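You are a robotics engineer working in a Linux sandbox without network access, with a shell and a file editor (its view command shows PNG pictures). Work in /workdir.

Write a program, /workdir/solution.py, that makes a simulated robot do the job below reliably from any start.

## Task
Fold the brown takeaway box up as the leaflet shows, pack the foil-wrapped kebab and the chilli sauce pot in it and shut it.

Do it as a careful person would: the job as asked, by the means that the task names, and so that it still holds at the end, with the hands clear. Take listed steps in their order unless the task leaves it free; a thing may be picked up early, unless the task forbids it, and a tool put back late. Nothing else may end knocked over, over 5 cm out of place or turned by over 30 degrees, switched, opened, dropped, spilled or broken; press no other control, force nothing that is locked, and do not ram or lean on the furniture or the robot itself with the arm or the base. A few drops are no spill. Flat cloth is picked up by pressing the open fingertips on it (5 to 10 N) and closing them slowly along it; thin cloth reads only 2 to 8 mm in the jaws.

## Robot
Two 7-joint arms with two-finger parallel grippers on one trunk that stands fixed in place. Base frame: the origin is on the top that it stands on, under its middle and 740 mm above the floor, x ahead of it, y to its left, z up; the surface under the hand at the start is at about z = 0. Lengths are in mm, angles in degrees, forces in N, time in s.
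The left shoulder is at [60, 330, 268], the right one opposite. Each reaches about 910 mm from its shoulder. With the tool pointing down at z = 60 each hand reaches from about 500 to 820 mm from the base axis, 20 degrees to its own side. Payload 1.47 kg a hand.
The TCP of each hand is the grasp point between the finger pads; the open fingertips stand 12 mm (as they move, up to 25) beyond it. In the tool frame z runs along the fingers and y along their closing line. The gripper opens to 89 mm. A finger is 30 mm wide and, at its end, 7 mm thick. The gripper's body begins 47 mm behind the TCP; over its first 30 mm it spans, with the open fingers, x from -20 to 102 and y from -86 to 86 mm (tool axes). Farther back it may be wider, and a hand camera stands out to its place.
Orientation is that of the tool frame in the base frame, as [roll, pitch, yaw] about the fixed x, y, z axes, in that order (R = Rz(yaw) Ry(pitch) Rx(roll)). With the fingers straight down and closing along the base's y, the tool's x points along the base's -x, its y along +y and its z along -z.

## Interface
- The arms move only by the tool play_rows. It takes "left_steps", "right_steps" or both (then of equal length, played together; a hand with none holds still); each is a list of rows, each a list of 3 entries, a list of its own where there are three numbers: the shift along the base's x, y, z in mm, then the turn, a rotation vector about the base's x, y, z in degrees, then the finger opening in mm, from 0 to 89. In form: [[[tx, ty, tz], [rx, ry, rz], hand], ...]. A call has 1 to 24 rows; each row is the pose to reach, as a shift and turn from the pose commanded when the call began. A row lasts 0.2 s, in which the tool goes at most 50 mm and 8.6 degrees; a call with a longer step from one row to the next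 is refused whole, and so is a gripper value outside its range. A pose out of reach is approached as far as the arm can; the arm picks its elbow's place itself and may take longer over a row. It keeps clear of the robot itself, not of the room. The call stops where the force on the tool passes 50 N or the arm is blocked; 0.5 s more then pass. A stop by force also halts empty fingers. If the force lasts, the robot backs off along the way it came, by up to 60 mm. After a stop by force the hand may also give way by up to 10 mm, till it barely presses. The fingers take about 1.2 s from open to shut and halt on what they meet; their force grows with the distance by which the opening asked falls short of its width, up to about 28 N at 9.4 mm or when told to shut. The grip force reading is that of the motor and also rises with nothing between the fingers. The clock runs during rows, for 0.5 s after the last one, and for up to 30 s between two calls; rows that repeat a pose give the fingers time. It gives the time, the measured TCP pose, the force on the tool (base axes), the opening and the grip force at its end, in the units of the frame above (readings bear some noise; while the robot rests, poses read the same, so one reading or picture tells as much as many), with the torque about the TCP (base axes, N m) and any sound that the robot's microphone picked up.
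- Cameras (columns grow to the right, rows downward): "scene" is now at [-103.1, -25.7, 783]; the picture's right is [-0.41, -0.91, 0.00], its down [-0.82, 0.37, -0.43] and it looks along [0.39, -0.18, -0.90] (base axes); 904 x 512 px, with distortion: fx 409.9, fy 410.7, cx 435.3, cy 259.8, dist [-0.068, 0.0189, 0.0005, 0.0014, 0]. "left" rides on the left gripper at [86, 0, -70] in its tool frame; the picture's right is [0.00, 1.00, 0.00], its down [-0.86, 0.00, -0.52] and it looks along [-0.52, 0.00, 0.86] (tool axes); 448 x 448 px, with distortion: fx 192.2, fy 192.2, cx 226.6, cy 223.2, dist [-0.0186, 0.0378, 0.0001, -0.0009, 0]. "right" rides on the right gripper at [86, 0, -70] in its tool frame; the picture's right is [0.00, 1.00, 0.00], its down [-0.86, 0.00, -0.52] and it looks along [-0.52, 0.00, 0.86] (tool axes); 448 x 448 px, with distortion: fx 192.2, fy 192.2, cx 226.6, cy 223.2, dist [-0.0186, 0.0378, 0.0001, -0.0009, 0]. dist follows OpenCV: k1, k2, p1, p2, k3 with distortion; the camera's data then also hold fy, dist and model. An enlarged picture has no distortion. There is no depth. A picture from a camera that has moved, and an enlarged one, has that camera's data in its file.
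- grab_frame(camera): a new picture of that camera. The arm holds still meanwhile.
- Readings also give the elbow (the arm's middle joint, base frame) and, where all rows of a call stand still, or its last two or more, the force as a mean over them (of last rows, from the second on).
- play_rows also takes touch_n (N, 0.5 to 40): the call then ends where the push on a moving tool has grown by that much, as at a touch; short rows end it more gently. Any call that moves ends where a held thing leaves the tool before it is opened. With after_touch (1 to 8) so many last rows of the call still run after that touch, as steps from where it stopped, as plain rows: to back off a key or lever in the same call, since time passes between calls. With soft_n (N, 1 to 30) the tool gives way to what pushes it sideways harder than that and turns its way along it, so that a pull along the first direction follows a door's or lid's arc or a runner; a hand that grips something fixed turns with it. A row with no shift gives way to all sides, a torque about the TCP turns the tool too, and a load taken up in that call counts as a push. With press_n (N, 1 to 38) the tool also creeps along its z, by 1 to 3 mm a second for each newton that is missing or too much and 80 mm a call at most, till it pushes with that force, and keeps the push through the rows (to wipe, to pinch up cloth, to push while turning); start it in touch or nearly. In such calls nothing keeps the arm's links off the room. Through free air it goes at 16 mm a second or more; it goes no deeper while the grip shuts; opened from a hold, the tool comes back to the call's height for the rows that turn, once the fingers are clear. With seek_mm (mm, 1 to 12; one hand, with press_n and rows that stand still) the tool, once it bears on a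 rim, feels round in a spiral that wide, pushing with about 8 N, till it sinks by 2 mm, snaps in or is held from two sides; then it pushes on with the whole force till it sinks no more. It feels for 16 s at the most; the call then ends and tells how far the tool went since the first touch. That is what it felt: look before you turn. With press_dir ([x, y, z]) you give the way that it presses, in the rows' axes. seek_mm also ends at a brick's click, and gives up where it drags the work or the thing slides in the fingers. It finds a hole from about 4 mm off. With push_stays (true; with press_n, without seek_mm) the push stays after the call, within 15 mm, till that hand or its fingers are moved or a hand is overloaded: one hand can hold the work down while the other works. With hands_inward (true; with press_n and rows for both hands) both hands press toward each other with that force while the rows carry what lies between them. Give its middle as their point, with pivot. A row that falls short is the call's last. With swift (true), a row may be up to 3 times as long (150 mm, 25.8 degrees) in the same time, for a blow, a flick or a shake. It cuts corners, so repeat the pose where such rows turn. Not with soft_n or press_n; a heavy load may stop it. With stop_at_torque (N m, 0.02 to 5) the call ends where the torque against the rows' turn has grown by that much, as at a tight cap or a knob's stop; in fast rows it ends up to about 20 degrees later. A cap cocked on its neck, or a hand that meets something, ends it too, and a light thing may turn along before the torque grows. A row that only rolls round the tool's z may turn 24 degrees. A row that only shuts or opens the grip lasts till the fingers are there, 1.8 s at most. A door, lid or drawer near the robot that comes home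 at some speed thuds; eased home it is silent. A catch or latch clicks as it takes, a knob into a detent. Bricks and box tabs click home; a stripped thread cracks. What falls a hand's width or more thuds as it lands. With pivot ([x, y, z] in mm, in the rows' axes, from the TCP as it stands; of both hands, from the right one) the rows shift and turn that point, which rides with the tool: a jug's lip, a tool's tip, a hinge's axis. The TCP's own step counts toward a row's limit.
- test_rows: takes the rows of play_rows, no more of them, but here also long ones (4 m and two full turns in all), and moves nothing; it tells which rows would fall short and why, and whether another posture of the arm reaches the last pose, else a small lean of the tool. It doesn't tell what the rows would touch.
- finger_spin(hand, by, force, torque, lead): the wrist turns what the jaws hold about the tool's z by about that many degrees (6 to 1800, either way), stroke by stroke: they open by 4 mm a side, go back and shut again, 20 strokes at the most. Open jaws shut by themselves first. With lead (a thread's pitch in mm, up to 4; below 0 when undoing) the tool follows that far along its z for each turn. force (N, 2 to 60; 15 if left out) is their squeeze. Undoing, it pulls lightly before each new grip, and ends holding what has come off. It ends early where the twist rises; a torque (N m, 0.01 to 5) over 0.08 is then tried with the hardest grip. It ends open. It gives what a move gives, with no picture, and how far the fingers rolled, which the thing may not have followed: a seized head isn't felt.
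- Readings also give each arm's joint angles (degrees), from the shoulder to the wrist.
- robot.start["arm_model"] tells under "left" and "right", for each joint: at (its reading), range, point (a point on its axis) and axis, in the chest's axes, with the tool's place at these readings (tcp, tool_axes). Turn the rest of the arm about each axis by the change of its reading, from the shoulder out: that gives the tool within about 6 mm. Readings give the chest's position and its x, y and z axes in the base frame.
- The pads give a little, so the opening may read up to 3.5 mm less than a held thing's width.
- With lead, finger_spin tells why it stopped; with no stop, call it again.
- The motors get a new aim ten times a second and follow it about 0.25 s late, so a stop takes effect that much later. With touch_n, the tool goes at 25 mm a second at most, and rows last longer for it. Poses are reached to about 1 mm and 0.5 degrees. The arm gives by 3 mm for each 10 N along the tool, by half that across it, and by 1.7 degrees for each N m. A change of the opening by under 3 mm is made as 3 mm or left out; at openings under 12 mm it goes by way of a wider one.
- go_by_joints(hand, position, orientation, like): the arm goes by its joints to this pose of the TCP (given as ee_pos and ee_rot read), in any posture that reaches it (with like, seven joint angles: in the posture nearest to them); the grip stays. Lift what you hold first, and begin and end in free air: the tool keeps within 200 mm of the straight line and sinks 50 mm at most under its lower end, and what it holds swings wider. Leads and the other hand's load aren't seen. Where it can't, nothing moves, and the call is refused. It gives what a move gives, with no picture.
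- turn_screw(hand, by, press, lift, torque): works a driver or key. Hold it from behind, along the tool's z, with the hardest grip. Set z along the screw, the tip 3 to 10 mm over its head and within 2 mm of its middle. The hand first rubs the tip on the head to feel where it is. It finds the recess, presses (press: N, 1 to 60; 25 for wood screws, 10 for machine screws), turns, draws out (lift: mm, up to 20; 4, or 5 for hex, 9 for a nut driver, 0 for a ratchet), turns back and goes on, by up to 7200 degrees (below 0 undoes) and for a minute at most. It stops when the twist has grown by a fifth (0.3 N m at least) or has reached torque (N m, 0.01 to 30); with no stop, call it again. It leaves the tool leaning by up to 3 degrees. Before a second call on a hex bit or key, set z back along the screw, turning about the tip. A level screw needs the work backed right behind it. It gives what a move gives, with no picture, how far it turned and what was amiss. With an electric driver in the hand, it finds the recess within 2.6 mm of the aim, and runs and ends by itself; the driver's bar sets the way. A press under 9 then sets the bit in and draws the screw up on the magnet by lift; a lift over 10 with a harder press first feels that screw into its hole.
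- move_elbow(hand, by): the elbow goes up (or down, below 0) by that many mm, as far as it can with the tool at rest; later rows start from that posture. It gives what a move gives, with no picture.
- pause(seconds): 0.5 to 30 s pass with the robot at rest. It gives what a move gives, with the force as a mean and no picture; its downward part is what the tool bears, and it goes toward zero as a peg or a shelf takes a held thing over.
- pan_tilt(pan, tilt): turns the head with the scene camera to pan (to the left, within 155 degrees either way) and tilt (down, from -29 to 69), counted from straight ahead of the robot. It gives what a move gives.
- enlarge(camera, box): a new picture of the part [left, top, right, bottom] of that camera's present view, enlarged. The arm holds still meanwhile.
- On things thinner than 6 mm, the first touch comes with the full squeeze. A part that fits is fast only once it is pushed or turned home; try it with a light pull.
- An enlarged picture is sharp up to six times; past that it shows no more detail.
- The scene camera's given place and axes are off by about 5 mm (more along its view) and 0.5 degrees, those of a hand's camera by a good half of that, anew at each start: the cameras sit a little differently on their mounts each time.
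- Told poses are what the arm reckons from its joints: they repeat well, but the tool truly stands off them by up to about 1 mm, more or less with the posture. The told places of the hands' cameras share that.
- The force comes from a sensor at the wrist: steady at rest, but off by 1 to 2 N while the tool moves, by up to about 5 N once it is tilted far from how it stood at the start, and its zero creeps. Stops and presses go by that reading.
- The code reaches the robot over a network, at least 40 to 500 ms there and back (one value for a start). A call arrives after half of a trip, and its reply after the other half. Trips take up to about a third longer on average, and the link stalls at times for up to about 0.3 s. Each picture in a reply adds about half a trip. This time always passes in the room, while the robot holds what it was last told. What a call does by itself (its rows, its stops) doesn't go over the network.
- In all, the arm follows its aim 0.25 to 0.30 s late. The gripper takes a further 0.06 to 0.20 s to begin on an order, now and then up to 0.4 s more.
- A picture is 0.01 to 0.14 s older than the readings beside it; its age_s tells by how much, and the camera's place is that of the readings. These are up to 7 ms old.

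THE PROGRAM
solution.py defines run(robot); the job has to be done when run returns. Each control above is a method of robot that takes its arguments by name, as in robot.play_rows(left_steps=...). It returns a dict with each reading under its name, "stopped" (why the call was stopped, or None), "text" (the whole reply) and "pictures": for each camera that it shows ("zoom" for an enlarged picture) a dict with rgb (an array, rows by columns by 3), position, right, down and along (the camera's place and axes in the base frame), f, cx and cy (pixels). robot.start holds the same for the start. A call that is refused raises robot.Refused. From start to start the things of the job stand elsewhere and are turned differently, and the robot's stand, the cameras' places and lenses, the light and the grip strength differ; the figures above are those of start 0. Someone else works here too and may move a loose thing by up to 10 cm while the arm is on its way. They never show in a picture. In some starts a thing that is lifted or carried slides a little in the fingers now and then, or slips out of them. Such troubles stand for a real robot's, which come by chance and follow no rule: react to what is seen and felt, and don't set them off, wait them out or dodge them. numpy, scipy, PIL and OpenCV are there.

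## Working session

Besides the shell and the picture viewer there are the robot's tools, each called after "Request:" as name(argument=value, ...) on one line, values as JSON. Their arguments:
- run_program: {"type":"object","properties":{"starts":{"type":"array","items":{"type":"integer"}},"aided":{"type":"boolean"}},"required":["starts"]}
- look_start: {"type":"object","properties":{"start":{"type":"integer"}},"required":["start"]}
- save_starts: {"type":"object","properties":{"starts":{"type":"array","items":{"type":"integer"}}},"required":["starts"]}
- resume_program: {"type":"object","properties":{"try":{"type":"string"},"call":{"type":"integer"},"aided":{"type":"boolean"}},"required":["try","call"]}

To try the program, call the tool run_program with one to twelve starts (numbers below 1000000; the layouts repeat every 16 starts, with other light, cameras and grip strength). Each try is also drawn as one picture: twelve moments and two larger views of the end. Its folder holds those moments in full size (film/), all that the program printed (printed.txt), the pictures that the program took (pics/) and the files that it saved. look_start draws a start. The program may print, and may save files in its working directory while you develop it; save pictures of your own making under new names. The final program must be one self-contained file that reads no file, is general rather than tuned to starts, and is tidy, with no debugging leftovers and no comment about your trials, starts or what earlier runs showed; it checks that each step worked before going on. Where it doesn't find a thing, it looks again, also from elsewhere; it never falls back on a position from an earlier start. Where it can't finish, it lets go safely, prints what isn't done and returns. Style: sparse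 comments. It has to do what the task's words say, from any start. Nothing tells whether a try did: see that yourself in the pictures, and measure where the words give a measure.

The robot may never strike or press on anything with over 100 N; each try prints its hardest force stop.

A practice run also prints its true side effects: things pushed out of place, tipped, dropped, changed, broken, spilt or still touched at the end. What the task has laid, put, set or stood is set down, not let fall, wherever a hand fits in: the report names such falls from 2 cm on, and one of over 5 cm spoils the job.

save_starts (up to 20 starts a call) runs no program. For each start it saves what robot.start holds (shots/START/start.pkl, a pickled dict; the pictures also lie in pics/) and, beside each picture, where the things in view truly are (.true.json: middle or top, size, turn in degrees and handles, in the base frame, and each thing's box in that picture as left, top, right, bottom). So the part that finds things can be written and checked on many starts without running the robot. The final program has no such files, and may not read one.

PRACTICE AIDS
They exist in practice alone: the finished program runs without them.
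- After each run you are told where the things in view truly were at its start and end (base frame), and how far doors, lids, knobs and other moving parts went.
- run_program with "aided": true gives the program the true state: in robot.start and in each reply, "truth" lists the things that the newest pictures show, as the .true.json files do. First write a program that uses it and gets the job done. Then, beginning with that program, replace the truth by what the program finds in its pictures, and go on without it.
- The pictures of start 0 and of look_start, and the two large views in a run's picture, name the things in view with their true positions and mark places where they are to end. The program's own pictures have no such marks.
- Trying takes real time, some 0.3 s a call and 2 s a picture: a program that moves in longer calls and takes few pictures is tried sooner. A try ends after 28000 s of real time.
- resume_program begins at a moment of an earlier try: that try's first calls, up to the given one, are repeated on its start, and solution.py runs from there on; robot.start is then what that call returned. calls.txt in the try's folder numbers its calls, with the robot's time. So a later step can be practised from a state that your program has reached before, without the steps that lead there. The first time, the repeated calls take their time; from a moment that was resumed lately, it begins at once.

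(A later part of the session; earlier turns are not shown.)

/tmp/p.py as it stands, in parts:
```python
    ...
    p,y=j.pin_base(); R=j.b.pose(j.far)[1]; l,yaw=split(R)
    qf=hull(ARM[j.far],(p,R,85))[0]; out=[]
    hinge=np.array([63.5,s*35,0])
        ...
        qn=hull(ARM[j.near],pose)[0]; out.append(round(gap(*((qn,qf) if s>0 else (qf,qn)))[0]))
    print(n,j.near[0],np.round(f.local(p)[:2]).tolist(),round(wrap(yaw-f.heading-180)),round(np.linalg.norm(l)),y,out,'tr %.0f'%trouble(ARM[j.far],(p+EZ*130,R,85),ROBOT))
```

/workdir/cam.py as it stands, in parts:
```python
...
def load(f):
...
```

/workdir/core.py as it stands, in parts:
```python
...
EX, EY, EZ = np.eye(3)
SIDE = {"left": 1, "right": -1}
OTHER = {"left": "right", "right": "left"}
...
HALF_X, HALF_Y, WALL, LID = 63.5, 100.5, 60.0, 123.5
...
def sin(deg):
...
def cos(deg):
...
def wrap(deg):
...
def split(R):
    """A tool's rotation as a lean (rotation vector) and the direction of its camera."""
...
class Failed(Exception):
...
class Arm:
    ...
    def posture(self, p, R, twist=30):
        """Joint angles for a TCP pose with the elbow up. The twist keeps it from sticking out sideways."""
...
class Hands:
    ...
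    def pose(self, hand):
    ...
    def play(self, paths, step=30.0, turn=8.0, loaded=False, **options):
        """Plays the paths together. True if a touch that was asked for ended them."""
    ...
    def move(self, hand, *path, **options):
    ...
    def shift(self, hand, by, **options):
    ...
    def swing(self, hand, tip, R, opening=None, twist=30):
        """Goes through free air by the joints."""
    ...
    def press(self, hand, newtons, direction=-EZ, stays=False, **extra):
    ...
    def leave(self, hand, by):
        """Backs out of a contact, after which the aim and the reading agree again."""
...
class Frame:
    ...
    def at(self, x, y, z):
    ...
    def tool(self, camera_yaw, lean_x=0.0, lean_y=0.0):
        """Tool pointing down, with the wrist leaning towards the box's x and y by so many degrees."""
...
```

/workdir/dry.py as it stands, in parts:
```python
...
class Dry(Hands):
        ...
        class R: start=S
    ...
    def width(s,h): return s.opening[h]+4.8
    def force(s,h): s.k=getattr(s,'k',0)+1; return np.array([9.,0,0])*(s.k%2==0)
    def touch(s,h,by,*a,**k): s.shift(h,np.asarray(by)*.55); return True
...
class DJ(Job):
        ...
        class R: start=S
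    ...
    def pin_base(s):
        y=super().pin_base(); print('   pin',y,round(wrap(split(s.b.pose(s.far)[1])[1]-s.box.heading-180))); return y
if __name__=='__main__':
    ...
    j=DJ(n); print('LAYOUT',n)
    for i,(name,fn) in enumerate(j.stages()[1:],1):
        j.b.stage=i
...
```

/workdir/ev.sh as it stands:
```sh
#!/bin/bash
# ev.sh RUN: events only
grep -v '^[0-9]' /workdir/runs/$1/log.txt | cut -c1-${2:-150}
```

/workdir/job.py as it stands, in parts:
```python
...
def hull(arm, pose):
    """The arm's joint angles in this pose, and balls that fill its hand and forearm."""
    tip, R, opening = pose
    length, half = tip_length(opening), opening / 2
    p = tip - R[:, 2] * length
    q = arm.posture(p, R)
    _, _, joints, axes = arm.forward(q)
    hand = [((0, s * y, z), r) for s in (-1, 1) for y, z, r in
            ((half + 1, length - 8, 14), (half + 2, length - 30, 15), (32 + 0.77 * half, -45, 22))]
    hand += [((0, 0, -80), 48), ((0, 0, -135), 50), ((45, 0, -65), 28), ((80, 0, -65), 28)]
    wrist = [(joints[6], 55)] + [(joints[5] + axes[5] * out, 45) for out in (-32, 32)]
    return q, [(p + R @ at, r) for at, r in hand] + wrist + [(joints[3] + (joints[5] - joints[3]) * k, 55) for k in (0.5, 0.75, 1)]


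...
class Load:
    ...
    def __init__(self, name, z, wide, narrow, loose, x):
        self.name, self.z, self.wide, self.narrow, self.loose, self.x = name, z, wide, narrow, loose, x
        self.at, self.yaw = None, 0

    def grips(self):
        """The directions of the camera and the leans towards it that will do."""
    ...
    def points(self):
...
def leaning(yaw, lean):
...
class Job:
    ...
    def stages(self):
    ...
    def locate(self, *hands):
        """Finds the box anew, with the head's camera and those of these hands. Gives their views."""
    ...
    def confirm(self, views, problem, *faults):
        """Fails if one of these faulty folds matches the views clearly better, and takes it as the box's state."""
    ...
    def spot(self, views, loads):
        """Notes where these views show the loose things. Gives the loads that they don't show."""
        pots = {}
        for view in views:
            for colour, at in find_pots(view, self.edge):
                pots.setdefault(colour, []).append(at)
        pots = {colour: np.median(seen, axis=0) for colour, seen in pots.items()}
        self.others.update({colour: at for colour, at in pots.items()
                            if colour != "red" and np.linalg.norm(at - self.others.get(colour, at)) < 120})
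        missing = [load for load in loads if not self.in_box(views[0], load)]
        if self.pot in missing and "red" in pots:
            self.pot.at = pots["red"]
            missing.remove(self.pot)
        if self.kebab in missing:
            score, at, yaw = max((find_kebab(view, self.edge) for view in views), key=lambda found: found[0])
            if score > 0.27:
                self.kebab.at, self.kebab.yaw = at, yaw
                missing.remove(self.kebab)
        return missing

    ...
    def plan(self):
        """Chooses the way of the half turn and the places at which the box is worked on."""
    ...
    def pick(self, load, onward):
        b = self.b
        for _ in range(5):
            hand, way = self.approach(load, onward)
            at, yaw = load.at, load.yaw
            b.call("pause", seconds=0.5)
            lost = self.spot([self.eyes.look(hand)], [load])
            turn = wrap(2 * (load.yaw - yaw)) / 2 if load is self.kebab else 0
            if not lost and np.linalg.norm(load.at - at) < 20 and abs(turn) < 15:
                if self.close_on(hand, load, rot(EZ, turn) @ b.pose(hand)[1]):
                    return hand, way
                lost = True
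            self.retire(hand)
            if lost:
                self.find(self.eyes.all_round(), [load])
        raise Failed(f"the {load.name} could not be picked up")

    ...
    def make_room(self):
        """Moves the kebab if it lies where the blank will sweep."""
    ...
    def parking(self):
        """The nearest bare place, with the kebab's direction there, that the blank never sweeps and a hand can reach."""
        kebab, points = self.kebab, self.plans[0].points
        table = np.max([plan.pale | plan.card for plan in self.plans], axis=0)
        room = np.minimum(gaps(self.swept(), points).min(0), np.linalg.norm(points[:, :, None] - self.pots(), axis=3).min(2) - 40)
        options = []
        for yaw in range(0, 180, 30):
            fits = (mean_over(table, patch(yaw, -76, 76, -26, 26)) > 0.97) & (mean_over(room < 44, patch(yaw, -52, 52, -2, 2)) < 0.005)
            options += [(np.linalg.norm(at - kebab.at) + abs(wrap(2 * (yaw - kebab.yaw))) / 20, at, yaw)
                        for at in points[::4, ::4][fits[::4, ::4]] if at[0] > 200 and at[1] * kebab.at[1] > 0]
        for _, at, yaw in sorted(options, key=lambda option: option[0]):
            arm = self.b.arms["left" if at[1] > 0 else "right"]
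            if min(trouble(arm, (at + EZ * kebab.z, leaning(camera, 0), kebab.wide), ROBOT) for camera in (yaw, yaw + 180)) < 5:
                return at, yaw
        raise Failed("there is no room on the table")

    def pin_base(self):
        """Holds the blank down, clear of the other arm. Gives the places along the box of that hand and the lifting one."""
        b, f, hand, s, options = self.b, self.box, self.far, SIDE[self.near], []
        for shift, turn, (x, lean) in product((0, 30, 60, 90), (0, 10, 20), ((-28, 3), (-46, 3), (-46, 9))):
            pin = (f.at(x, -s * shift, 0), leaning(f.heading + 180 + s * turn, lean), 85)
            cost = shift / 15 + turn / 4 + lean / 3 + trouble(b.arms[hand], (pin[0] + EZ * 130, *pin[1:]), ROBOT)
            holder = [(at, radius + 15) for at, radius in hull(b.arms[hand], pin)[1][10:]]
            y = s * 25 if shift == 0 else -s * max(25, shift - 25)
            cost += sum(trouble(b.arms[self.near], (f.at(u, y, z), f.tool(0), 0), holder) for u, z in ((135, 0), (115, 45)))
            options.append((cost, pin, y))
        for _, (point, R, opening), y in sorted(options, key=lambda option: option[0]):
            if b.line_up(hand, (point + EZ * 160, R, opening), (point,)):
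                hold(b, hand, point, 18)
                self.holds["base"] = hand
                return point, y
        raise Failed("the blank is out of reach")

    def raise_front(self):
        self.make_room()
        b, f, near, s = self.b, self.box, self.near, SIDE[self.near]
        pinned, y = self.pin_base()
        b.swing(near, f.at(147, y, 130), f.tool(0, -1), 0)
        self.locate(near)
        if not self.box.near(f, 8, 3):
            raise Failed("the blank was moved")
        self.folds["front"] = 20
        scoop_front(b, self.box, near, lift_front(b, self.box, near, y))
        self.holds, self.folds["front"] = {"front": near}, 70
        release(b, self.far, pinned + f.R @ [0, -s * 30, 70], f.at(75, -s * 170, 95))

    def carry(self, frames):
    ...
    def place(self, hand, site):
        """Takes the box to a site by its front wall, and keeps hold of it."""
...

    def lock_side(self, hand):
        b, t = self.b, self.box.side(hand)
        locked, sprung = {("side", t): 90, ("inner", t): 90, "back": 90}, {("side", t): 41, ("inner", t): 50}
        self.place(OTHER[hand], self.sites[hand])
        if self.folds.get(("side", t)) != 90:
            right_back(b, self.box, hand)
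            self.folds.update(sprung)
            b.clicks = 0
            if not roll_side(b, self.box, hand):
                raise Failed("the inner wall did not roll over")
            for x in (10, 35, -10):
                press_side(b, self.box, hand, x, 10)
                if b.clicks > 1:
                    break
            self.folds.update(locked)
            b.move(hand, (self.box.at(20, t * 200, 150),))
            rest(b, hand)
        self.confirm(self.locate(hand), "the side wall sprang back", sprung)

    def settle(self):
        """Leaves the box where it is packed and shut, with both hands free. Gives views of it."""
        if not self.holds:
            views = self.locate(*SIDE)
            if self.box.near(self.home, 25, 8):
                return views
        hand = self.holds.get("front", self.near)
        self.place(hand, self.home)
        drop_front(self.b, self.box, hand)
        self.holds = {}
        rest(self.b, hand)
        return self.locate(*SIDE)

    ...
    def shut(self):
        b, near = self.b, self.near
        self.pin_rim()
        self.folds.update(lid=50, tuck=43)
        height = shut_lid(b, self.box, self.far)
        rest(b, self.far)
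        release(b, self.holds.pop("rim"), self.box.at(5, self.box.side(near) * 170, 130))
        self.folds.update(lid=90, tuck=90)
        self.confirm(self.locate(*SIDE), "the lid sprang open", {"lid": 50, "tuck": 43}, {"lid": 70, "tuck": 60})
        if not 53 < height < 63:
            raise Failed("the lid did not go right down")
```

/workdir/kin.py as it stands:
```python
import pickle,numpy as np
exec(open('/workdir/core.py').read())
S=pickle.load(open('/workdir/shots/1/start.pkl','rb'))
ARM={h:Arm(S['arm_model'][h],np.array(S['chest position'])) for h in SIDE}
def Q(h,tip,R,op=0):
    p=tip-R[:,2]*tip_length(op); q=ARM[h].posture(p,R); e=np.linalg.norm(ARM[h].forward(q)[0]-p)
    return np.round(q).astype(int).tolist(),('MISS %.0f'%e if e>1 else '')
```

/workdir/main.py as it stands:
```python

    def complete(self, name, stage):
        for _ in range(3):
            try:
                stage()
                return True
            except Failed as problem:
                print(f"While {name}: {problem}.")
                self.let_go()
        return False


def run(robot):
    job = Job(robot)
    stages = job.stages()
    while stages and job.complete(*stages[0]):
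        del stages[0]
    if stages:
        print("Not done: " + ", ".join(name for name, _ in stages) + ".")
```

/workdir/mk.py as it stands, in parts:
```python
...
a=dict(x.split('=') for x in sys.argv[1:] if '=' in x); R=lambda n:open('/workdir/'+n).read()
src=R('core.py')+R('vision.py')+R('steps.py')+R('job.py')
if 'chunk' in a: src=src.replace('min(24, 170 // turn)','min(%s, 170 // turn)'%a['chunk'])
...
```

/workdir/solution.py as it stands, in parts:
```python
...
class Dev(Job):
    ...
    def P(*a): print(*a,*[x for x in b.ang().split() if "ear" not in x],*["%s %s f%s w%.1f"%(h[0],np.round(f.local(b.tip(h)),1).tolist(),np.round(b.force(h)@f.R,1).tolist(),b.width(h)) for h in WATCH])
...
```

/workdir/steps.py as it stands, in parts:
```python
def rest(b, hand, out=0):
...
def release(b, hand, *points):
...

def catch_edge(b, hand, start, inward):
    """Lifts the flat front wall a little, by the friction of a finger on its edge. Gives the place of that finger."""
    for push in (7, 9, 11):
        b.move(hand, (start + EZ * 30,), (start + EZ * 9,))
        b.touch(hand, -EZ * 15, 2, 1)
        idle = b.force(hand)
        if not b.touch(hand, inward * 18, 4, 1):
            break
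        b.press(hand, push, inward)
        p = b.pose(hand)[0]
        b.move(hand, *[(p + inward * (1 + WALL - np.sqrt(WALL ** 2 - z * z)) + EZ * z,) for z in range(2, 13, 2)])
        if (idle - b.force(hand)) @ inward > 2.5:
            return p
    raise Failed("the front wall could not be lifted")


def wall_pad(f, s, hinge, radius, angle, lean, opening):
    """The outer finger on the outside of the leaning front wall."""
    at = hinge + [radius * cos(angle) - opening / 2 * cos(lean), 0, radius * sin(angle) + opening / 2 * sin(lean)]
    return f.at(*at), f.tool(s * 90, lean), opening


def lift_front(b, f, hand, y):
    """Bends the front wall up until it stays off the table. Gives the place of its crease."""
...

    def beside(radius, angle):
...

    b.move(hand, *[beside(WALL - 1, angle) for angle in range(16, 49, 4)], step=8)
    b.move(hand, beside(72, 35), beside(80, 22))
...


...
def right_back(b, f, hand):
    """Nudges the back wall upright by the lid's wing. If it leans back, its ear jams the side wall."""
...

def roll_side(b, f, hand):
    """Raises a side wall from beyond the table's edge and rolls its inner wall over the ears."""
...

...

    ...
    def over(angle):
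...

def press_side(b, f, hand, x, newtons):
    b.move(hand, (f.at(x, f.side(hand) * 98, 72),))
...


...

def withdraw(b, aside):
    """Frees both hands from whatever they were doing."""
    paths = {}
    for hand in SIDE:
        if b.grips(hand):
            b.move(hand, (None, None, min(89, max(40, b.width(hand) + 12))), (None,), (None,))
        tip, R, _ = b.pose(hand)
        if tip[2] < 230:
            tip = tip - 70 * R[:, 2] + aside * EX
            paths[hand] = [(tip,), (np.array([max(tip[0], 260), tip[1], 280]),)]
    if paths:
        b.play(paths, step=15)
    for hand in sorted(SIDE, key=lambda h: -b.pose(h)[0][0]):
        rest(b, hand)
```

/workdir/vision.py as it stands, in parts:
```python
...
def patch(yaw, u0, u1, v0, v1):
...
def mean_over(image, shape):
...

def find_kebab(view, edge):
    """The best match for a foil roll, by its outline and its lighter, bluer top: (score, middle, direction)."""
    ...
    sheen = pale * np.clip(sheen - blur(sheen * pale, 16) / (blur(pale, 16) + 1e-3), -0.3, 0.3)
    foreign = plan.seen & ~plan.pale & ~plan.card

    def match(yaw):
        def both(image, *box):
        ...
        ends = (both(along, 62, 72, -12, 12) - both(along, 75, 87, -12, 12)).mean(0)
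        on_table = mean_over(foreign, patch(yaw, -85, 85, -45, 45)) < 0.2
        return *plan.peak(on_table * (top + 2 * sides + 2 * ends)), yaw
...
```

```bash
cd /workdir && python3 - <<'E'
s=open('job.py').read()
s=s.replace("    tip, R, opening = pose\n    length, half","    tip, R, opening, *twist = pose\n    length, half").replace("    q = arm.posture(p, R)\n    _, _, joints","    q = arm.posture(p, R, *twist)\n    _, _, joints")
s=s.replace("leaning(f.heading + 180 + s * turn, lean), 85)","leaning(f.heading + 180 + s * turn, lean), 85, -25)")
s=s.replace("for _, (point, R, opening), y in sorted","for _, (point, *tool), y in sorted").replace("(point + EZ * 160, R, opening), (point,))","(point + EZ * 160, *tool), (point,))")
open('job.py','w').write(s)
E
sed -i 's/(p,R,85))\[0\]/(p,R,85,-25))[0]/; s/(p+EZ\*130,R,85),ROBOT))/(p+EZ*130,R,85,-25),ROBOT),np.round(qf).astype(int).tolist(),np.round(ARM[j.far].forward(qf)[2][3]).tolist())/' /tmp/p.py; python3 /tmp/p.py
```

```text
0 r [-46.0, -0.0] 0 3 -25 [178, 127, 121, 111, 175, 151, 155] tr 0 [102, 25, -25, 127, 14, 32, -92] [48.0, 161.0, 513.0]
1 l [-28.0, 0.0] 0 3 25 [193, 149, 132, 134, 176, 139, 146] tr 0 [102, 25, -25, 127, 15, 30, -114] [46.0, -160.0, 512.0]
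2 l [-28.0, -0.0] 0 3 25 [193, 161, 141, 151, 176, 139, 146] tr 0 [102, 23, -25, 130, 15, 28, -135] [49.0, -168.0, 518.0]
3 l [-28.0, 0.0] 0 3 25 [193, 154, 133, 143, 176, 139, 146] tr 1 [100, 30, -25, 119, 18, 33, -129] [48.0, -141.0, 498.0]
4 l [-46.0, -90.0] 0 3 -65 [172, 120, 115, 107, 219, 197, 202] tr 0 [105, 21, -25, 133, 12, 29, -84] [42.0, -179.0, 524.0]
5 l [-28.0, -0.0] 0 3 25 [188, 142, 130, 126, 176, 139, 146] tr 0 [98, 26, -25, 126, 15, 31, -108] [58.0, -158.0, 511.0]
6 l [-28.0, -0.0] 0 3 25 [193, 152, 130, 135, 176, 139, 146] tr 0 [98, 33, -25, 114, 18, 36, -125] [55.0, -128.0, 487.0]
7 l [-28.0, -30.0] 0 3 -25 [192, 146, 127, 128, 184, 150, 156] tr 1 [100, 31, -25, 117, 18, 34, -125] [48.0, -136.0, 494.0]
8 r [-28.0, -0.0] 0 3 -25 [193, 170, 151, 151, 176, 139, 146] tr 0 [100, 20, -25, 135, 15, 25, -149] [57.0, 183.0, 527.0]
9 r [-28.0, 0.0] 0 3 -25 [193, 168, 149, 151, 176, 139, 146] tr 0 [95, 23, -25, 130, 16, 27, -143] [69.0, 169.0, 518.0]
10 l [-46.0, -90.0] 0 3 -65 [177, 127, 122, 112, 226, 197, 203] tr 0 [106, 23, -25, 131, 13, 30, -89] [37.0, -174.0, 520.0]
11 l [-28.0, -0.0] 0 3 25 [193, 150, 133, 134, 176, 139, 146] tr 0 [99, 25, -25, 128, 15, 30, -113] [57.0, -163.0, 514.0]
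12 r [-28.0, -0.0] 0 3 -25 [193, 172, 154, 151, 176, 139, 146] tr 2 [101, 17, -25, 140, 12, 23, -142] [56.0, 197.0, 535.0]
13 l [-46.0, 0.0] 0 3 25 [185, 137, 133, 124, 182, 157, 161] tr 1 [110, 22, -25, 132, 13, 29, -95] [28.0, -179.0, 522.0]
14 l [-46.0, -60.0] 0 3 -35 [172, 120, 116, 107, 198, 177, 181] tr 0 [104, 19, -25, 136, 11, 28, -82] [47.0, -188.0, 529.0]
15 l [-28.0, -60.0] 0 3 -35 [193, 157, 138, 147, 197, 165, 171] tr 0 [104, 22, -25, 133, 13, 27, -119] [45.0, -177.0, 523.0]
```

```bash
cd /workdir && ./cl.py 056_start0 251-300 lrq | cut -c1-200 | sed 's/ f\[[^]]*\]//g' | head -36; ./ev.sh 056_start0 400 | grep -v "50 N$" | sed -n '/== 9/,/== 10/p' | sed 's/stops so far: 1, the hardest at 50 N | //' | cut -c1-250
```

```text
254 swing l [-236,-369,299] w0.0 q[-2,-2,0,103,0,79,-2] r [-60,320,300] w48.0 q[-3,-35,0,132,0,83,-3] 
255 grip l [-236,-369,299] w0.0 q[-2,-2,0,103,0,78,-2] r [-60,319,300] w64.0 q[-3,-35,0,132,0,83,-3] 
256 swing l [-238,-369,300] w0.0 q[-2,-2,0,103,0,78,-2] r [37,-138,300] w64.0 q[37,20,30,78,2,101,37] 
257 line_up l [-238,-369,300] w0.0 q[-2,-2,0,103,0,78,-2] r [37,-138,300] w64.0 q[37,20,30,78,2,101,37] 
258 approach l [-238,-369,300] w0.0 q[-2,-2,0,103,0,78,-2] r [260,-141,100] w64.0 q[48,15,38,121,9,59,52] 
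259 pick l [-238,-369,300] w0.0 q[-2,-2,0,103,0,78,-2] r [259,-141,101] w64.0 q[48,15,38,121,9,59,52] 
261 close_on l [-238,-369,300] w0.0 q[-2,-2,0,103,0,78,-2] r [261,-144,42] w64.0 q[51,23,36,123,4,50,53] 
262 close_on l [-238,-369,300] w0.0 q[-2,-2,0,103,0,78,-2] r [260,-144,15] w64.0 q[52,26,35,123,2,46,54] 
263 close_on l [-238,-369,300] w0.0 q[-2,-2,0,103,0,78,-2] r [259,-145,19] w43.9 q[52,26,35,123,3,47,54] 
264 close_on l [-238,-369,300] w0.0 q[-2,-2,0,103,0,78,-2] r [261,-143,12] w64.0 q[52,26,35,123,2,46,54] 
265 close_on l [-238,-369,300] w0.0 q[-2,-2,0,103,0,78,-2] r [260,-144,72] w64.0 q[50,19,38,122,6,54,52] 
266 withdraw l [-238,-369,300] w0.0 q[-2,-2,0,103,0,78,-2] r [260,-144,73] w64.0 q[50,19,38,122,7,55,52] 
267 withdraw l [-238,-369,300] w0.0 q[-2,-2,0,103,0,78,-2] r [260,-144,73] w64.0 q[50,19,38,122,7,55,52] 
268 withdraw l [-238,-369,300] w0.0 q[-2,-2,0,103,0,78,-2] r [132,-154,160] w64.0 q[41,17,33,106,5,74,42] 
269 withdraw l [-238,-369,300] w0.0 q[-2,-2,0,103,0,78,-2] r [35,-153,280] w64.0 q[38,22,30,78,1,98,37] 
270 swing l [-68,-371,300] w0.0 q[-3,-35,0,133,0,82,-3] r [35,-153,280] w64.0 q[38,22,30,78,1,98,38] 
271 swing l [-67,-371,300] w0.0 q[-3,-35,0,132,0,83,-3] r [-60,318,300] w64.0 q[-2,-35,0,133,0,82,-3] 
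275 swing l [-237,-370,300] w0.0 q[-2,-2,0,103,0,79,-2] r [-60,318,300] w64.0 q[-2,-35,0,133,0,82,-3] 
276 swing l [-238,-368,300] w0.0 q[-2,-2,0,103,0,79,-2] r [36,-143,300] w64.0 q[36,21,31,77,1,101,37] 
277 line_up l [-238,-368,300] w0.0 q[-2,-2,0,103,0,79,-2] r [36,-143,300] w64.0 q[36,21,31,77,1,101,37] 
278 swing l [-238,-369,300] w0.0 q[-2,-2,0,103,0,79,-2] r [35,-141,299] w64.0 q[36,16,31,83,1,95,36] 
279 line_up l [-238,-369,300] w0.0 q[-2,-2,0,103,0,79,-2] r [35,-141,299] w64.0 q[36,16,31,83,1,95,36] 
280 approach l [-238,-369,300] w0.0 q[-2,-2,0,103,0,79,-2] r [263,-145,100] w64.0 q[49,13,40,123,6,55,55] 
281 pick l [-238,-369,300] w0.0 q[-2,-2,0,103,0,79,-2] r [263,-145,100] w64.0 q[48,13,40,123,6,55,55] 
283 retire l [-238,-369,300] w0.0 q[-2,-2,0,103,0,79,-2] r [36,-142,300] w64.0 q[36,16,31,83,1,96,36] 
284 swing l [-236,-370,300] w0.0 q[-2,-2,0,103,0,78,-2] r [-61,318,300] w64.0 q[-3,-35,0,133,0,82,-3] 
285 swing l [-67,-371,300] w0.0 q[-2,-35,0,132,0,82,-2] r [-61,318,300] w64.0 q[-3,-35,0,133,0,82,-3] 
286 swing l [-236,-369,300] w0.0 q[-2,-2,0,103,0,78,-2] r [-61,318,300] w64.0 q[-3,-35,0,133,0,82,-3] 
287 swing l [-238,-368,300] w0.0 q[-2,-2,0,103,0,78,-2] r [35,-73,300] w64.0 q[30,9,31,91,1,101,17] 
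288 line_up l [-238,-368,300] w0.0 q[-2,-2,0,103,0,78,-2] r [35,-73,300] w64.0 q[30,9,31,91,1,101,17] 
289 approach l [-237,-369,300] w0.0 q[-2,-2,0,103,0,78,-2] r [204,-78,100] w64.0 q[40,7,40,128,8,63,30] 
290 pick l [-237,-369,300] w0.0 q[-2,-2,0,103,0,78,-2] r [204,-78,100] w64.0 q[40,7,40,128,8,63,30] 
292 close_on l [-237,-369,300] w0.0 q[-2,-2,0,103,0,78,-2] r [205,-77,42] w64.0 q[42,15,38,131,3,54,33] 
293 close_on l [-237,-369,300] w0.0 q[-2,-2,0,103,0,78,-2] r [205,-75,16] w64.0 q[43,19,36,132,0,49,34] 
294 close_on l [-237,-369,300] w0.0 q[-2,-2,0,103,0,78,-2] r [204,-77,19] w46.4 q[43,19,37,132,0,50,34] 
295 bring l [-238,-369,300] w0.0 q[-2,-2,0,103,0,78,-2] r [152,-124,56] w46.4 q[39,12,45,132,-29,45,-38] 
== 9 #250 t605 elbow 0 back=91? front=89? Lbackear=90 Lfrontear=90? Linner=91? Louter=90? Lwalltop=89 Rbackear=90 Rfrontear=90 Rinner=91 Router=90 Rwalltop=88 
 #253 loc lr -0.2 -0.5 0.4 > -0.2 -0.4 0.4 [0.97]
 #260 spot chilli [0.2 1.8] 
!! 10 #265 a pose was out of reach @ play back=91? front=89 Lbackear=90 Lfrontear=90 Linner=91 Louter=90 Lwalltop=89 Rbackear=90? Rfrontear=90 Rinner=91? Router=90? Rwalltop=88?
 #274 loc lr -0.2 -0.4 0.4 > -0.1 -0.3 0.4 [0.98]
   [277] right hand would fall short: row 1 (row 1: the arm would meet the other arm; short by 16.0 mm and 0.0 degrees; another posture of the arm reaches the last pose)
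 #282 spot chilli [-0.1  1.9] 
 #291 spot chilli [-1.   0.6] 
 #306 loc lr -0.1 -0.3 0.4 > -0.1 -0.3 0.4 [0.97]
 #306 inbox [-34.  -2.] chilli [1.2 0.5] 
== 10 #306 t706 elbow 0 back=91? front=89? Lbackear=90 Lfrontear=90? Linner=91? Louter=90? Lwalltop=89 Rbackear=90 Rfrontear=90 Rinner=91 Router=90 Rwalltop=88 
```

```bash
cd /workdir && ./cl.py 056_start0 258-306 rk | sed 's/ f\[2[0-9][0-9].*c\[/ c[/' | cut -c1-150 | grep -vE "swing|line_up" | head -24; grep -E "^   \[26[5-9]" runs/056_start0/log.txt | sed 's/stops so far: 1, the hardest at 50 N | //' | cut -c1-200
```

```text
258 approach r [260,-141,100] f[0.5,0.5,1.5] w64.0 c[33.0,112.0,14.0] y53.0 t0
259 pick r [259,-141,101] f[0.5,0.5,1.7] w64.0 c[33.0,112.0,14.0] y53.0 t0
261 close_on r [261,-144,42] f[0.4,0.5,1.5] w64.0 c[81.0,58.0,14.0] y52.0 t0
262 close_on r [260,-144,15] f[0.3,0.2,1.7] w64.0 c[93.0,45.0,14.0] y51.0 t0
263 close_on r [259,-145,19] f[0.4,0.3,1.6] w43.9 c[93.0,45.0,14.0] y51.0 t0
264 close_on r [261,-143,12] f[0.3,0.4,1.8] w64.0 c[93.0,45.0,14.0] y51.0 t0
265 close_on r [260,-144,72] f[0.4,0.3,1.6] w64.0 c[93.0,45.0,14.0] y51.0 t0
266 withdraw r [260,-144,73] f[0.3,0.5,1.3] w64.0 c[93.0,45.0,14.0] y51.0 t0
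267 withdraw r [260,-144,73] f[0.3,0.5,1.3] w64.0 c[93.0,45.0,14.0] y51.0 t0
268 withdraw r [132,-154,160] f[0.2,0.2,1.4] w64.0 c[93.0,45.0,14.0] y51.0 t0
269 withdraw r [35,-153,280] f[0.4,0.3,1.5] w64.0 c[93.0,45.0,14.0] y51.0 t0
280 approach r [263,-145,100] f[0.3,0.4,1.3] w64.0 c[93.0,45.0,14.0] y51.0 t0
281 pick r [263,-145,100] f[0.2,0.2,1.2] w64.0 c[93.0,45.0,14.0] y51.0 t0
283 retire r [36,-142,300] f[0.4,0.2,1.1] w64.0 c[93.0,45.0,14.0] y51.0 t0
289 approach r [204,-78,100] f[-0.2,0.5,1.5] w64.0 c[93.0,45.0,14.0] y51.0 t0
290 pick r [204,-78,100] f[-0.1,0.5,1.5] w64.0 c[93.0,45.0,14.0] y51.0 t0
292 close_on r [205,-77,42] f[0.0,0.0,1.5] w64.0 c[93.0,45.0,14.0] y51.0 t0
293 close_on r [205,-75,16] f[-0.3,0.5,1.5] w64.0 c[93.0,45.0,14.0] y51.0 t0
294 close_on r [204,-77,19] f[0.1,0.8,1.3] w46.4 c[91.0,46.0,14.0] y52.0 t0
295 bring r [152,-124,56] f[0.1,-0.0,-0.9] w46.4 c[144.0,95.0,54.0] y152.0 t10
296 bring r [-32,-2,97] f[0.2,-0.2,-1.5] w46.4 c[330.0,-25.0,96.0] y-172.0 t0
297 bring r [-32,-2,27] f[-0.2,0.0,-1.3] w46.4 c[330.0,-24.0,26.0] y-172.0 t0
298 touch r [-32,-3,18] f[-0.1,0.2,-1.2] w46.4 c[330.0,-24.0,16.0] y-172.0 t0
299 bring r [-32,-2,15] f[0.1,0.2,-1.3] w59.5 c[330.0,-24.0,16.0] y-172.0 t0
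   [265] right hand out of reach, approached as far as the arm can: row 3 (row 3: the arm would meet the other arm; short by 28.0 mm and 0.0 degrees) | stops so far: 1, the hardest at 50 N
   [266] right hand out of reach, approached as far as the arm can: row 1 (row 1: the arm would meet the other arm; short by 13.0 mm and 0.0 degrees) | stops so far: 1, the hardest at 50 N
   [267] right hand out of reach, approached as far as the arm can: row 1 (row 1: the arm would meet the other arm; short by 13.0 mm and 0.0 degrees) | stops so far: 1, the hardest at 50 N
   [268] stops so far: 1, the hardest at 50 N
   [269] stops so far: 1, the hardest at 50 N
```

```bash
cd /workdir && python3 - <<'E'
s=open('steps.py').read()
a=s.index('def catch_edge('); b=s.index('def wall_pad(')
s=s[:a]+'''def catch_edge(b, hand, start, inward):
    """Lifts the flat front wall a little, by the friction of a finger on its edge. Gives the place of that finger."""
    for push in (6, 8, 10):
        b.move(hand, (start + EZ * 30,), (start + EZ * 9,))
        b.touch(hand, -EZ * 15, 2, 1)
        idle = b.force(hand)
        if not b.touch(hand, inward * 18, 4, 1):
            break
        b.press(hand, push, inward)
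        p = b.pose(hand)[0]
        b.move(hand, *[(p + inward * (WALL - np.sqrt(WALL ** 2 - z * z)) + EZ * z,) for z in range(2, 25, 2)],
               press_n=push, press_dir=inward.tolist())
        if (idle - b.force(hand)) @ inward > 2:
            return p
    raise Failed("the front wall could not be lifted")


'''+s[b:]
s=s.replace("beside(WALL - 1, angle) for angle in range(16, 49, 4)]","beside(WALL - 2, angle) for angle in range(32, 49, 4)]")
a=s.index('def roll_side('); b=s.index('def press_side(')
s=s[:a]+'''def side_pose(f, t, x, y, z, lean, opening):
    """The tip of the finger that is nearer to the box's middle, at its end t."""
    return f.at(x, t * (y + opening / 2 * cos(lean)), z - opening / 2 * sin(lean)), f.tool(180, 8, t * lean), opening


def roll_pose(f, t, angle):
    """One finger on the inner wall, rolled over by this angle, and the other behind the outer wall."""
    lean, radius = np.interp(angle, (90, 150), (25, 0)), np.interp(angle, (130, 140, 152), (42, 46, 56))
    gap = 1 + max(0, 8.5 * cos(angle + lean))
    y, z = 99 - radius * sin(angle) + gap * cos(angle), 62 + radius * cos(angle) + gap * sin(angle)
    return side_pose(f, t, 38, y, z, lean, (102.5 - y) / cos(lean) if angle >= 90 else 50)


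def raise_side(b, f, hand):
    """Raises a side wall from beyond the table's edge and bends its inner wall over."""
    t = f.side(hand)

    def under(angle, radius=121, lean=28):
        y, z = 101 + radius * cos(angle), 1 + radius * sin(angle)
        return side_pose(f, t, np.interp(angle, (3, 25), (-25, 38)), y + 13 * cos(lean) - 20 * sin(lean),
                         z - 13 * sin(lean) - 20 * cos(lean), lean, 0)

    start = under(0, 140)
    b.swing(hand, start[0] + EZ * 150, start[1], 0, twist=0)
    b.move(hand, (start[0] + EZ * 50,), start)
    b.move(hand, *map(under, range(0, 91, 5)), step=12)
    b.move(hand, *[roll_pose(f, t, angle) for angle in (0, 10, 20, 35, 50, 65, 80)], step=8)


def regain_side(b, f, hand):
    """Takes a side wall that has sprung half open between the fingers, and stands it up."""
    t = f.side(hand)
    path = [side_pose(f, t, 38, y, z, 25, 88) for y, z in ((85, 170), (85, 65), (72, 62), (45, 73), (23, 79))]
    b.swing(hand, *path[0], twist=0)
    b.move(hand, *path[1:], step=10)


def roll_side(b, f, hand):
    """Rolls the inner wall over the ears. True if the fingers then feel the doubled wall."""
    t = f.side(hand)
    b.move(hand, *[roll_pose(f, t, angle) for angle in (*range(90, 141, 10), 147, 152)], step=8)
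    for _ in range(3):
        b.move(hand, (f.at(38, t * 99.5, 13), None, 3), *[(None,)] * 4, step=3)
        if b.width(hand) < 9:
            break
        b.move(hand, side_pose(f, t, 38, 80, 10, 0, 23), (None,))
    doubled = 4.5 < b.width(hand) < 9
    if doubled:
        b.shift(hand, -EZ * 6, step=2)
    b.move(hand, (None, None, 40), (None,), (None,))
    b.move(hand, (f.at(45, t * 98.5, 110),), (f.at(45, t * 98.5, 90), f.tool(t * 90), 0) if doubled else (None,))
    return doubled


'''+s[b:]
a=s.index('def withdraw(')
s=s[:a]+'''def withdraw(b, aside):
    """Frees both hands from whatever they were doing."""
    for hand in SIDE:
        if b.grips(hand):
            b.move(hand, (None, None, min(89, max(40, b.width(hand) + 12))), (None,), (None,))
    low = {hand: b.pose(hand) for hand in SIDE if b.pose(hand)[0][2] < 230}
    if low:
        b.play({hand: [(tip - 70 * R[:, 2] + aside * EX,)] for hand, (tip, R, _) in low.items()}, step=15)
    for hand in sorted(SIDE, key=lambda h: -b.pose(h)[0][0]):
        if hand in low:
            x, y, _ = b.pose(hand)[0]
            b.move(hand, (np.array([max(x, 260), y, 280]),), step=20)
        rest(b, hand)
'''
open('steps.py','w').write(s)

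s=open('job.py').read()
a=s.index('    def lock_side('); b=s.index('    def settle(')
s=s[:a]+'''    def lock_side(self, hand):
        b, t = self.b, self.box.side(hand)
        side, inner = ("side", t), ("inner", t)
        locked, sprung = {side: 90, inner: 90, "back": 90}, {side: 41, inner: 50}
        self.place(OTHER[hand], self.sites[hand])
        right_back(b, self.box, hand)
        self.folds[side], b.clicks = 20, 0
        (regain_side if self.folds.get(inner) else raise_side)(b, self.box, hand)
        self.folds.update(sprung)
        if not roll_side(b, self.box, hand):
            raise Failed("the inner wall did not roll over")
        for x in (10, 35, -10):
            press_side(b, self.box, hand, x, 10)
            if b.clicks > 1:
                break
        b.move(hand, (self.box.at(20, t * 200, 150),))
        rest(b, hand)
        views = self.locate(hand)
        self.folds.update(locked)
        self.confirm(views, "the side wall sprang back", sprung)

'''+s[b:]
s=s.replace('''        self.folds.update(lid=90, tuck=90)
        self.confirm(self.locate(*SIDE), "the lid''','''        views = self.locate(*SIDE)
        self.folds.update(lid=90, tuck=90)
        self.confirm(views, "the lid''')
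s=s.replace('''            score, at, yaw = max((find_kebab(view, self.edge) for view in views), key=lambda found: found[0])
            if score > 0.27:''','''            score, at, yaw = max((find_kebab(view, self.edge, self.kebab.ruled_out) for view in views), key=lambda found: found[0])
            if score > 0.29:''')
s=s.replace("        self.at, self.yaw = None, 0\n","        self.at, self.yaw, self.ruled_out = None, 0, []\n")
s=s.replace('''        b = self.b
        for _ in range(5):
            hand, way = self.approach''','''        b, load.ruled_out = self.b, []
        for _ in range(5):
            hand, way = self.approach''')
s=s.replace('''            if not lost and np.linalg.norm(load.at - at) < 20''','''            if lost:
                load.ruled_out.append(at)
            elif np.linalg.norm(load.at - at) < 20''')
s=s.replace("patch(yaw, -76, 76, -26, 26)) > 0.97","patch(yaw, -82, 82, -38, 38)) > 0.98")
open('job.py','w').write(s)
s=open('vision.py').read()
s=s.replace("def find_kebab(view, edge):","def find_kebab(view, edge, ruled_out=()):")
s=s.replace("    foreign = plan.seen & ~plan.pale & ~plan.card\n","    foreign = plan.seen & ~plan.pale & ~plan.card\n    possible = np.all([np.linalg.norm((plan.points - at)[..., :2], axis=2) > 15 for at in ruled_out], axis=0)\n")
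s=s.replace("on_table = mean_over(foreign, patch(yaw, -85, 85, -45, 45)) < 0.2","on_table = possible & (mean_over(foreign, patch(yaw, -85, 85, -45, 45)) < 0.2)")
open('vision.py','w').write(s)
s=open('job.py').read()
s=s.replace("for shift, turn, (x, lean) in product((0, 30, 60, 90), (0, 10, 20), ((-28, 3), (-46, 3), (-46, 9))):","for x, shift, turn in product((-28, -46), (0, 30, 60, 90), (0, 10, 20)):").replace("s * turn, lean), 85, -25)","s * turn, 3), 85, -25)").replace("turn / 4 + lean / 3 + ","turn / 4 + ")
open('job.py','w').write(s)
s=open('dry.py').read()
s=s.replace("y=super().pin_base(); print('   pin',y,round(wrap(split(s.b.pose(s.far)[1])[1]-s.box.heading-180))); return y","return super().pin_base()")
open('dry.py','w').write(s)
E
(python3 dry.py 13,15,14,7 > /tmp/d1 2>&1 &  python3 dry.py 4,11,0,2 > /tmp/d2 2>&1; wait); cat /tmp/d1 /tmp/d2 | cut -c1-150
```

```text
LAYOUT 13
   kebab left 149 lean -20 cost 5 to [290.0, -410.0, 12.0]
   left turn [295.  10.] gap 99 {'left': [295.0, -60.0], 'right': [295.0, 60.0]} [285.   3.]
   kebab right -90 lean 20 cost 0 to [268.0, 3.0, 14.0]
   chill left 60 lean 15 cost 0 to [318.0, 3.0, 17.0]
      1 rest r | elbow 124
      1 line_up l | J4min 33
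      1 bring l | J4min 38
      1 release r | elbow 122, robot -19
      10 bring l | elbow 83
LAYOUT 15
   kebab right 56 lean 10 cost 2 to [290.0, -410.0, 12.0]
   left turn [295.  10.] gap 30 {'left': [295.0, -60.0], 'right': [295.0, 60.0]} [285.   3.]
   kebab right -90 lean 20 cost 0 to [268.0, 3.0, 14.0]
   chill left 60 lean 15 cost 0 to [318.0, 3.0, 17.0]
      10 bring l | elbow 80
LAYOUT 14
   kebab left 116 lean 10 cost 7 to [310.0, -340.0, 12.0]
   left turn [295.  10.] gap 131 {'left': [345.0, -30.0], 'right': [345.0, 30.0]} [300.   3.]
   kebab right -60 lean 10 cost 0 to [283.0, 3.0, 14.0]
   chill left 105 lean 15 cost 0 to [333.0, 3.0, 17.0]
      1 rest r | elbow 111
      1 line_up l | J7 174
      1 approach l | J7 173
      1 retire l | J7 167
      1 line_up r | elbow 74
      1 release r | elbow 107
      10 bring l | elbow 71
LAYOUT 7
   kebab left -18 lean 20 cost 32 to [310.0, -340.0, 12.0]
   left turn [295.  10.] gap 58 {'left': [345.0, -30.0], 'right': [345.0, 30.0]} [300.   3.]
   kebab right -60 lean 10 cost 0 to [283.0, 3.0, 14.0]
   chill left 150 lean 15 cost 0 to [333.0, 3.0, 17.0]
      1 line_up l | J4min 39
      1 bring l | J4min 38
      1 retire l | J7 167
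      10 bring l | J4 178, elbow 71, robot -4
LAYOUT 4
   kebab left -97 lean -10 cost 0 to [310.0, -340.0, 12.0]
   left turn [295.  10.] gap 87 {'left': [345.0, -30.0], 'right': [345.0, 30.0]} [300.   3.]
   kebab right -60 lean 10 cost 0 to [283.0, 3.0, 14.0]
   chill left 60 lean 20 cost 0 to [333.0, 3.0, 17.0]
      1 rest r | elbow 82
      10 bring l | elbow 74
LAYOUT 11
   kebab left 54 lean 10 cost 3 to [300.0, -360.0, 12.0]
   left turn [295.  10.] gap 143 {'left': [345.0, -30.0], 'right': [345.0, 30.0]} [300.   3.]
   kebab right 60 lean 10 cost 1 to [283.0, 3.0, 14.0]
   chill left 45 lean 15 cost 0 to [333.0, 3.0, 17.0]
      1 rest r | elbow 72
LAYOUT 0
   right turn [295. -80.] gap 16 {'left': [345.0, -75.0], 'right': [345.0, -75.0]} [300. -27.]
   kebab right 22 lean 20 cost 2 to [283.0, -27.0, 14.0]
   chill right 30 lean 15 cost 4 to [333.0, -27.0, 17.0]
      1 release l | elbow 111
      1 rest l | elbow 113
LAYOUT 2
   kebab right -15 lean 20 cost 0 to [310.0, -340.0, 12.0]
   left turn [295.  10.] gap 98 {'left': [345.0, -30.0], 'right': [345.0, 30.0]} [300.   3.]
   kebab right -60 lean 10 cost 0 to [283.0, 3.0, 14.0]
   chill left 45 lean 20 cost 2 to [333.0, 3.0, 17.0]
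      10 bring l | elbow 78
```

```bash
cd /workdir && python3 - <<'E'
s=open('job.py').read()
old=s[s.index("            fits = (mean_over(table"):s.index("        for _, at, yaw in sorted(options, key=lambda option: option[0]):\n            arm")]
s=s.replace(old,'''            fits = (mean_over(table, patch(yaw, -76, 76, -26, 26)) > 0.97) & (mean_over(room < 44, patch(yaw, -52, 52, -2, 2)) < 0.005)
            brink = 1 - mean_over(table, patch(yaw, -88, 88, -45, 45))
            options += [(np.linalg.norm(at - kebab.at) + abs(wrap(2 * (yaw - kebab.yaw))) / 20 + 500 * risk, at, yaw)
                        for at, risk in zip(points[fits], brink[fits]) if at[0] > 200 and at[1] * kebab.at[1] > 0]
''')
s=s.replace('''        release(b, self.far, pinned + f.R @ [0, -s * 30, 70], f.at(75, -s * 170, 95))
''','''        b.leave(self.far, EZ * 15)
        b.move(self.far, (pinned + f.R @ [0, -s * 30, 70],))
        b.swing(self.far, f.at(75, -s * 170, 130), b.pose(self.far)[1])
        rest(b, self.far)
''')
open('job.py','w').write(s)
s=open('dry.py').read()
s=s.replace("j.stages()[1:],1):","j.stages()[1:int(sys.argv[2]) if len(sys.argv)>2 else 99],1):")
open('dry.py','w').write(s)
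E
(time python3 dry.py 13,15,14,7,1,3 3 > /tmp/d1 2>&1 &  python3 dry.py 4,11,0,8,9,12,10 3 > /tmp/d2 2>&1; wait); cat /tmp/d1 /tmp/d2 | grep -v "turn \[" | cut -c1-150
```

```text
LAYOUT 13
   kebab left 149 lean -20 cost 5 to [288.0, -412.0, 12.0]
      1 rest r | elbow 75
      1 line_up l | J4min 33
      1 bring l | J4min 39
      1 raise_front r | elbow 91, robot -5
LAYOUT 15
   kebab right 56 lean 10 cost 2 to [288.0, -412.0, 12.0]
LAYOUT 14
   kebab left 116 lean 10 cost 7 to [302.0, -335.0, 12.0]
      1 line_up l | J7 174
      1 approach l | J7 173
      1 retire l | J7 166
      1 line_up r | elbow 74
      1 raise_front r | elbow 80
LAYOUT 7
   kebab left -18 lean 20 cost 32 to [302.0, -312.0, 12.0]
      1 line_up l | J4min 39
LAYOUT 1
   kebab right 116 lean 10 cost 0 to [302.0, -312.0, 12.0]
LAYOUT 3
   kebab right -3 lean 10 cost 0 to [302.0, -312.0, 12.0]
LAYOUT 4
   kebab left -97 lean 0 cost 2 to [302.0, -312.0, 12.0]
LAYOUT 11
   kebab left 54 lean 10 cost 3 to [302.0, -312.0, 12.0]
LAYOUT 0
      1 raise_front l | elbow 74
LAYOUT 8
   kebab right -43 lean 10 cost 0 to [285.0, -458.0, 12.0]
      1 line_up l | elbow 70
LAYOUT 9
LAYOUT 12
      1 line_up l | elbow 79
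LAYOUT 10
   kebab right 45 lean 20 cost 0 to [302.0, -312.0, 12.0]
real	1m9.302s
user	1m8.983s
sys	0m0.188s
```

```bash
cd /workdir && python3 - <<'E'
s=open('job.py').read()
s=s.replace("for x, shift, turn in product((-28, -46), (0, 30, 60, 90), (0, 10, 20)):","for x, shift, turn, twist in product((-28, -46), (0, 30, 60, 90), (0, 15), (25, 0, -25)):").replace("s * turn, 3), 85, -25)","s * turn, 3), 85, twist)").replace("cost = shift / 15 + turn / 4 + ","cost = shift / 15 + turn / 4 - twist / 12 + ")
s=s.replace('''    def raise_front(self):
        self.make_room()
''','''    def raise_front(self):
        if self.folds.get("front", 0) > 45:
            return
        self.make_room()
''')
open('job.py','w').write(s)
E
sed -i 's/qf=hull(ARM\[j.far\],(p,R,85,-25))\[0\]/qf=j.b.qq[j.far]/; s/,np.round(ARM\[j.far\].forward(qf)\[2\]\[3\]).tolist())/)/' /tmp/p.py; python3 /tmp/p.py | cut -c1-110; python3 dry.py 0,8,9,12,13 3 | grep -v "turn \[" | cut -c1-150
```

```text
0 r [-46.0, -0.0] 0 3 -25 [179, 127, 121, 112, 176, 151, 155] tr 0 [102, 25, -25, 127, 14, 32, -92]
1 l [-46.0, -0.0] 0 3 25 [188, 140, 135, 126, 185, 157, 164] tr 0 [79, 23, 0, 128, -6, 29, -97]
2 l [-28.0, -0.0] 0 3 25 [194, 151, 138, 142, 176, 139, 146] tr 0 [49, 24, 25, 129, -25, 29, -106]
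3 l [-46.0, -30.0] 0 3 -25 [185, 138, 134, 124, 201, 166, 173] tr 0 [50, 25, 25, 127, -26, 31, -98]
4 l [-46.0, -90.0] 0 3 -65 [173, 121, 116, 107, 220, 197, 203] tr 0 [105, 21, -25, 133, 12, 29, -84]
5 l [-46.0, 0.0] 0 3 25 [181, 132, 127, 117, 177, 153, 157] tr 0 [75, 23, 0, 127, -6, 30, -91]
6 l [-28.0, -0.0] 0 3 25 [187, 138, 127, 123, 176, 139, 146] tr 0 [74, 30, 0, 114, -5, 34, -109]
7 l [-46.0, -60.0] 0 3 -35 [186, 139, 135, 125, 213, 180, 186] tr 0 [50, 26, 25, 125, -26, 32, -94]
8 r [-28.0, -0.0] 0 3 -25 [194, 169, 151, 151, 176, 139, 146] tr 0 [46, 20, 25, 135, -24, 26, -121]
9 r [-28.0, 0.0] 0 3 -25 [194, 165, 148, 151, 176, 139, 146] tr 0 [42, 24, 25, 130, -25, 29, -113]
10 l [-46.0, -90.0] 0 3 -65 [178, 127, 122, 113, 226, 197, 203] tr 0 [106, 23, -25, 131, 13, 30, -89]
11 l [-46.0, -0.0] 0 3 25 [187, 142, 137, 126, 185, 157, 164] tr 0 [75, 22, 0, 129, -6, 29, -96]
12 r [-28.0, -0.0] 0 3 -25 [194, 171, 154, 151, 176, 139, 146] tr 2 [47, 17, 25, 139, -23, 24, -116]
13 l [-46.0, 0.0] 0 3 25 [186, 138, 133, 125, 182, 157, 162] tr 1 [110, 22, -25, 132, 13, 29, -95]
14 l [-46.0, -60.0] 0 3 -35 [173, 121, 116, 108, 199, 178, 181] tr 0 [104, 19, -25, 136, 11, 28, -82]
15 l [-28.0, -60.0] 0 3 -35 [180, 132, 130, 125, 197, 165, 171] tr 0 [51, 22, 25, 132, -25, 29, -92]
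LAYOUT 0
      1 raise_front l | elbow 74
LAYOUT 8
   kebab right -43 lean 10 cost 0 to [285.0, -458.0, 12.0]
LAYOUT 9
LAYOUT 12
LAYOUT 13
   kebab left 149 lean -20 cost 5 to [288.0, -412.0, 12.0]
      1 rest r | elbow 75
      1 line_up l | J4min 33
      1 bring l | J4min 39
      1 raise_front r | elbow 91, robot -5
```

```bash
cd /workdir && cat > tmp/x.py <<'E'
t=f.side('left'); j.folds.update({('side',t):41,('inner',t):50}); print(j.holds)
j.lock_side('left'); P('done',b.clicks,j.folds['side',t])
E
./mk.py run=056_start7 begin=7 exp=tmp/x.py at=179 watch=l
```

```text
resume at call 143
```

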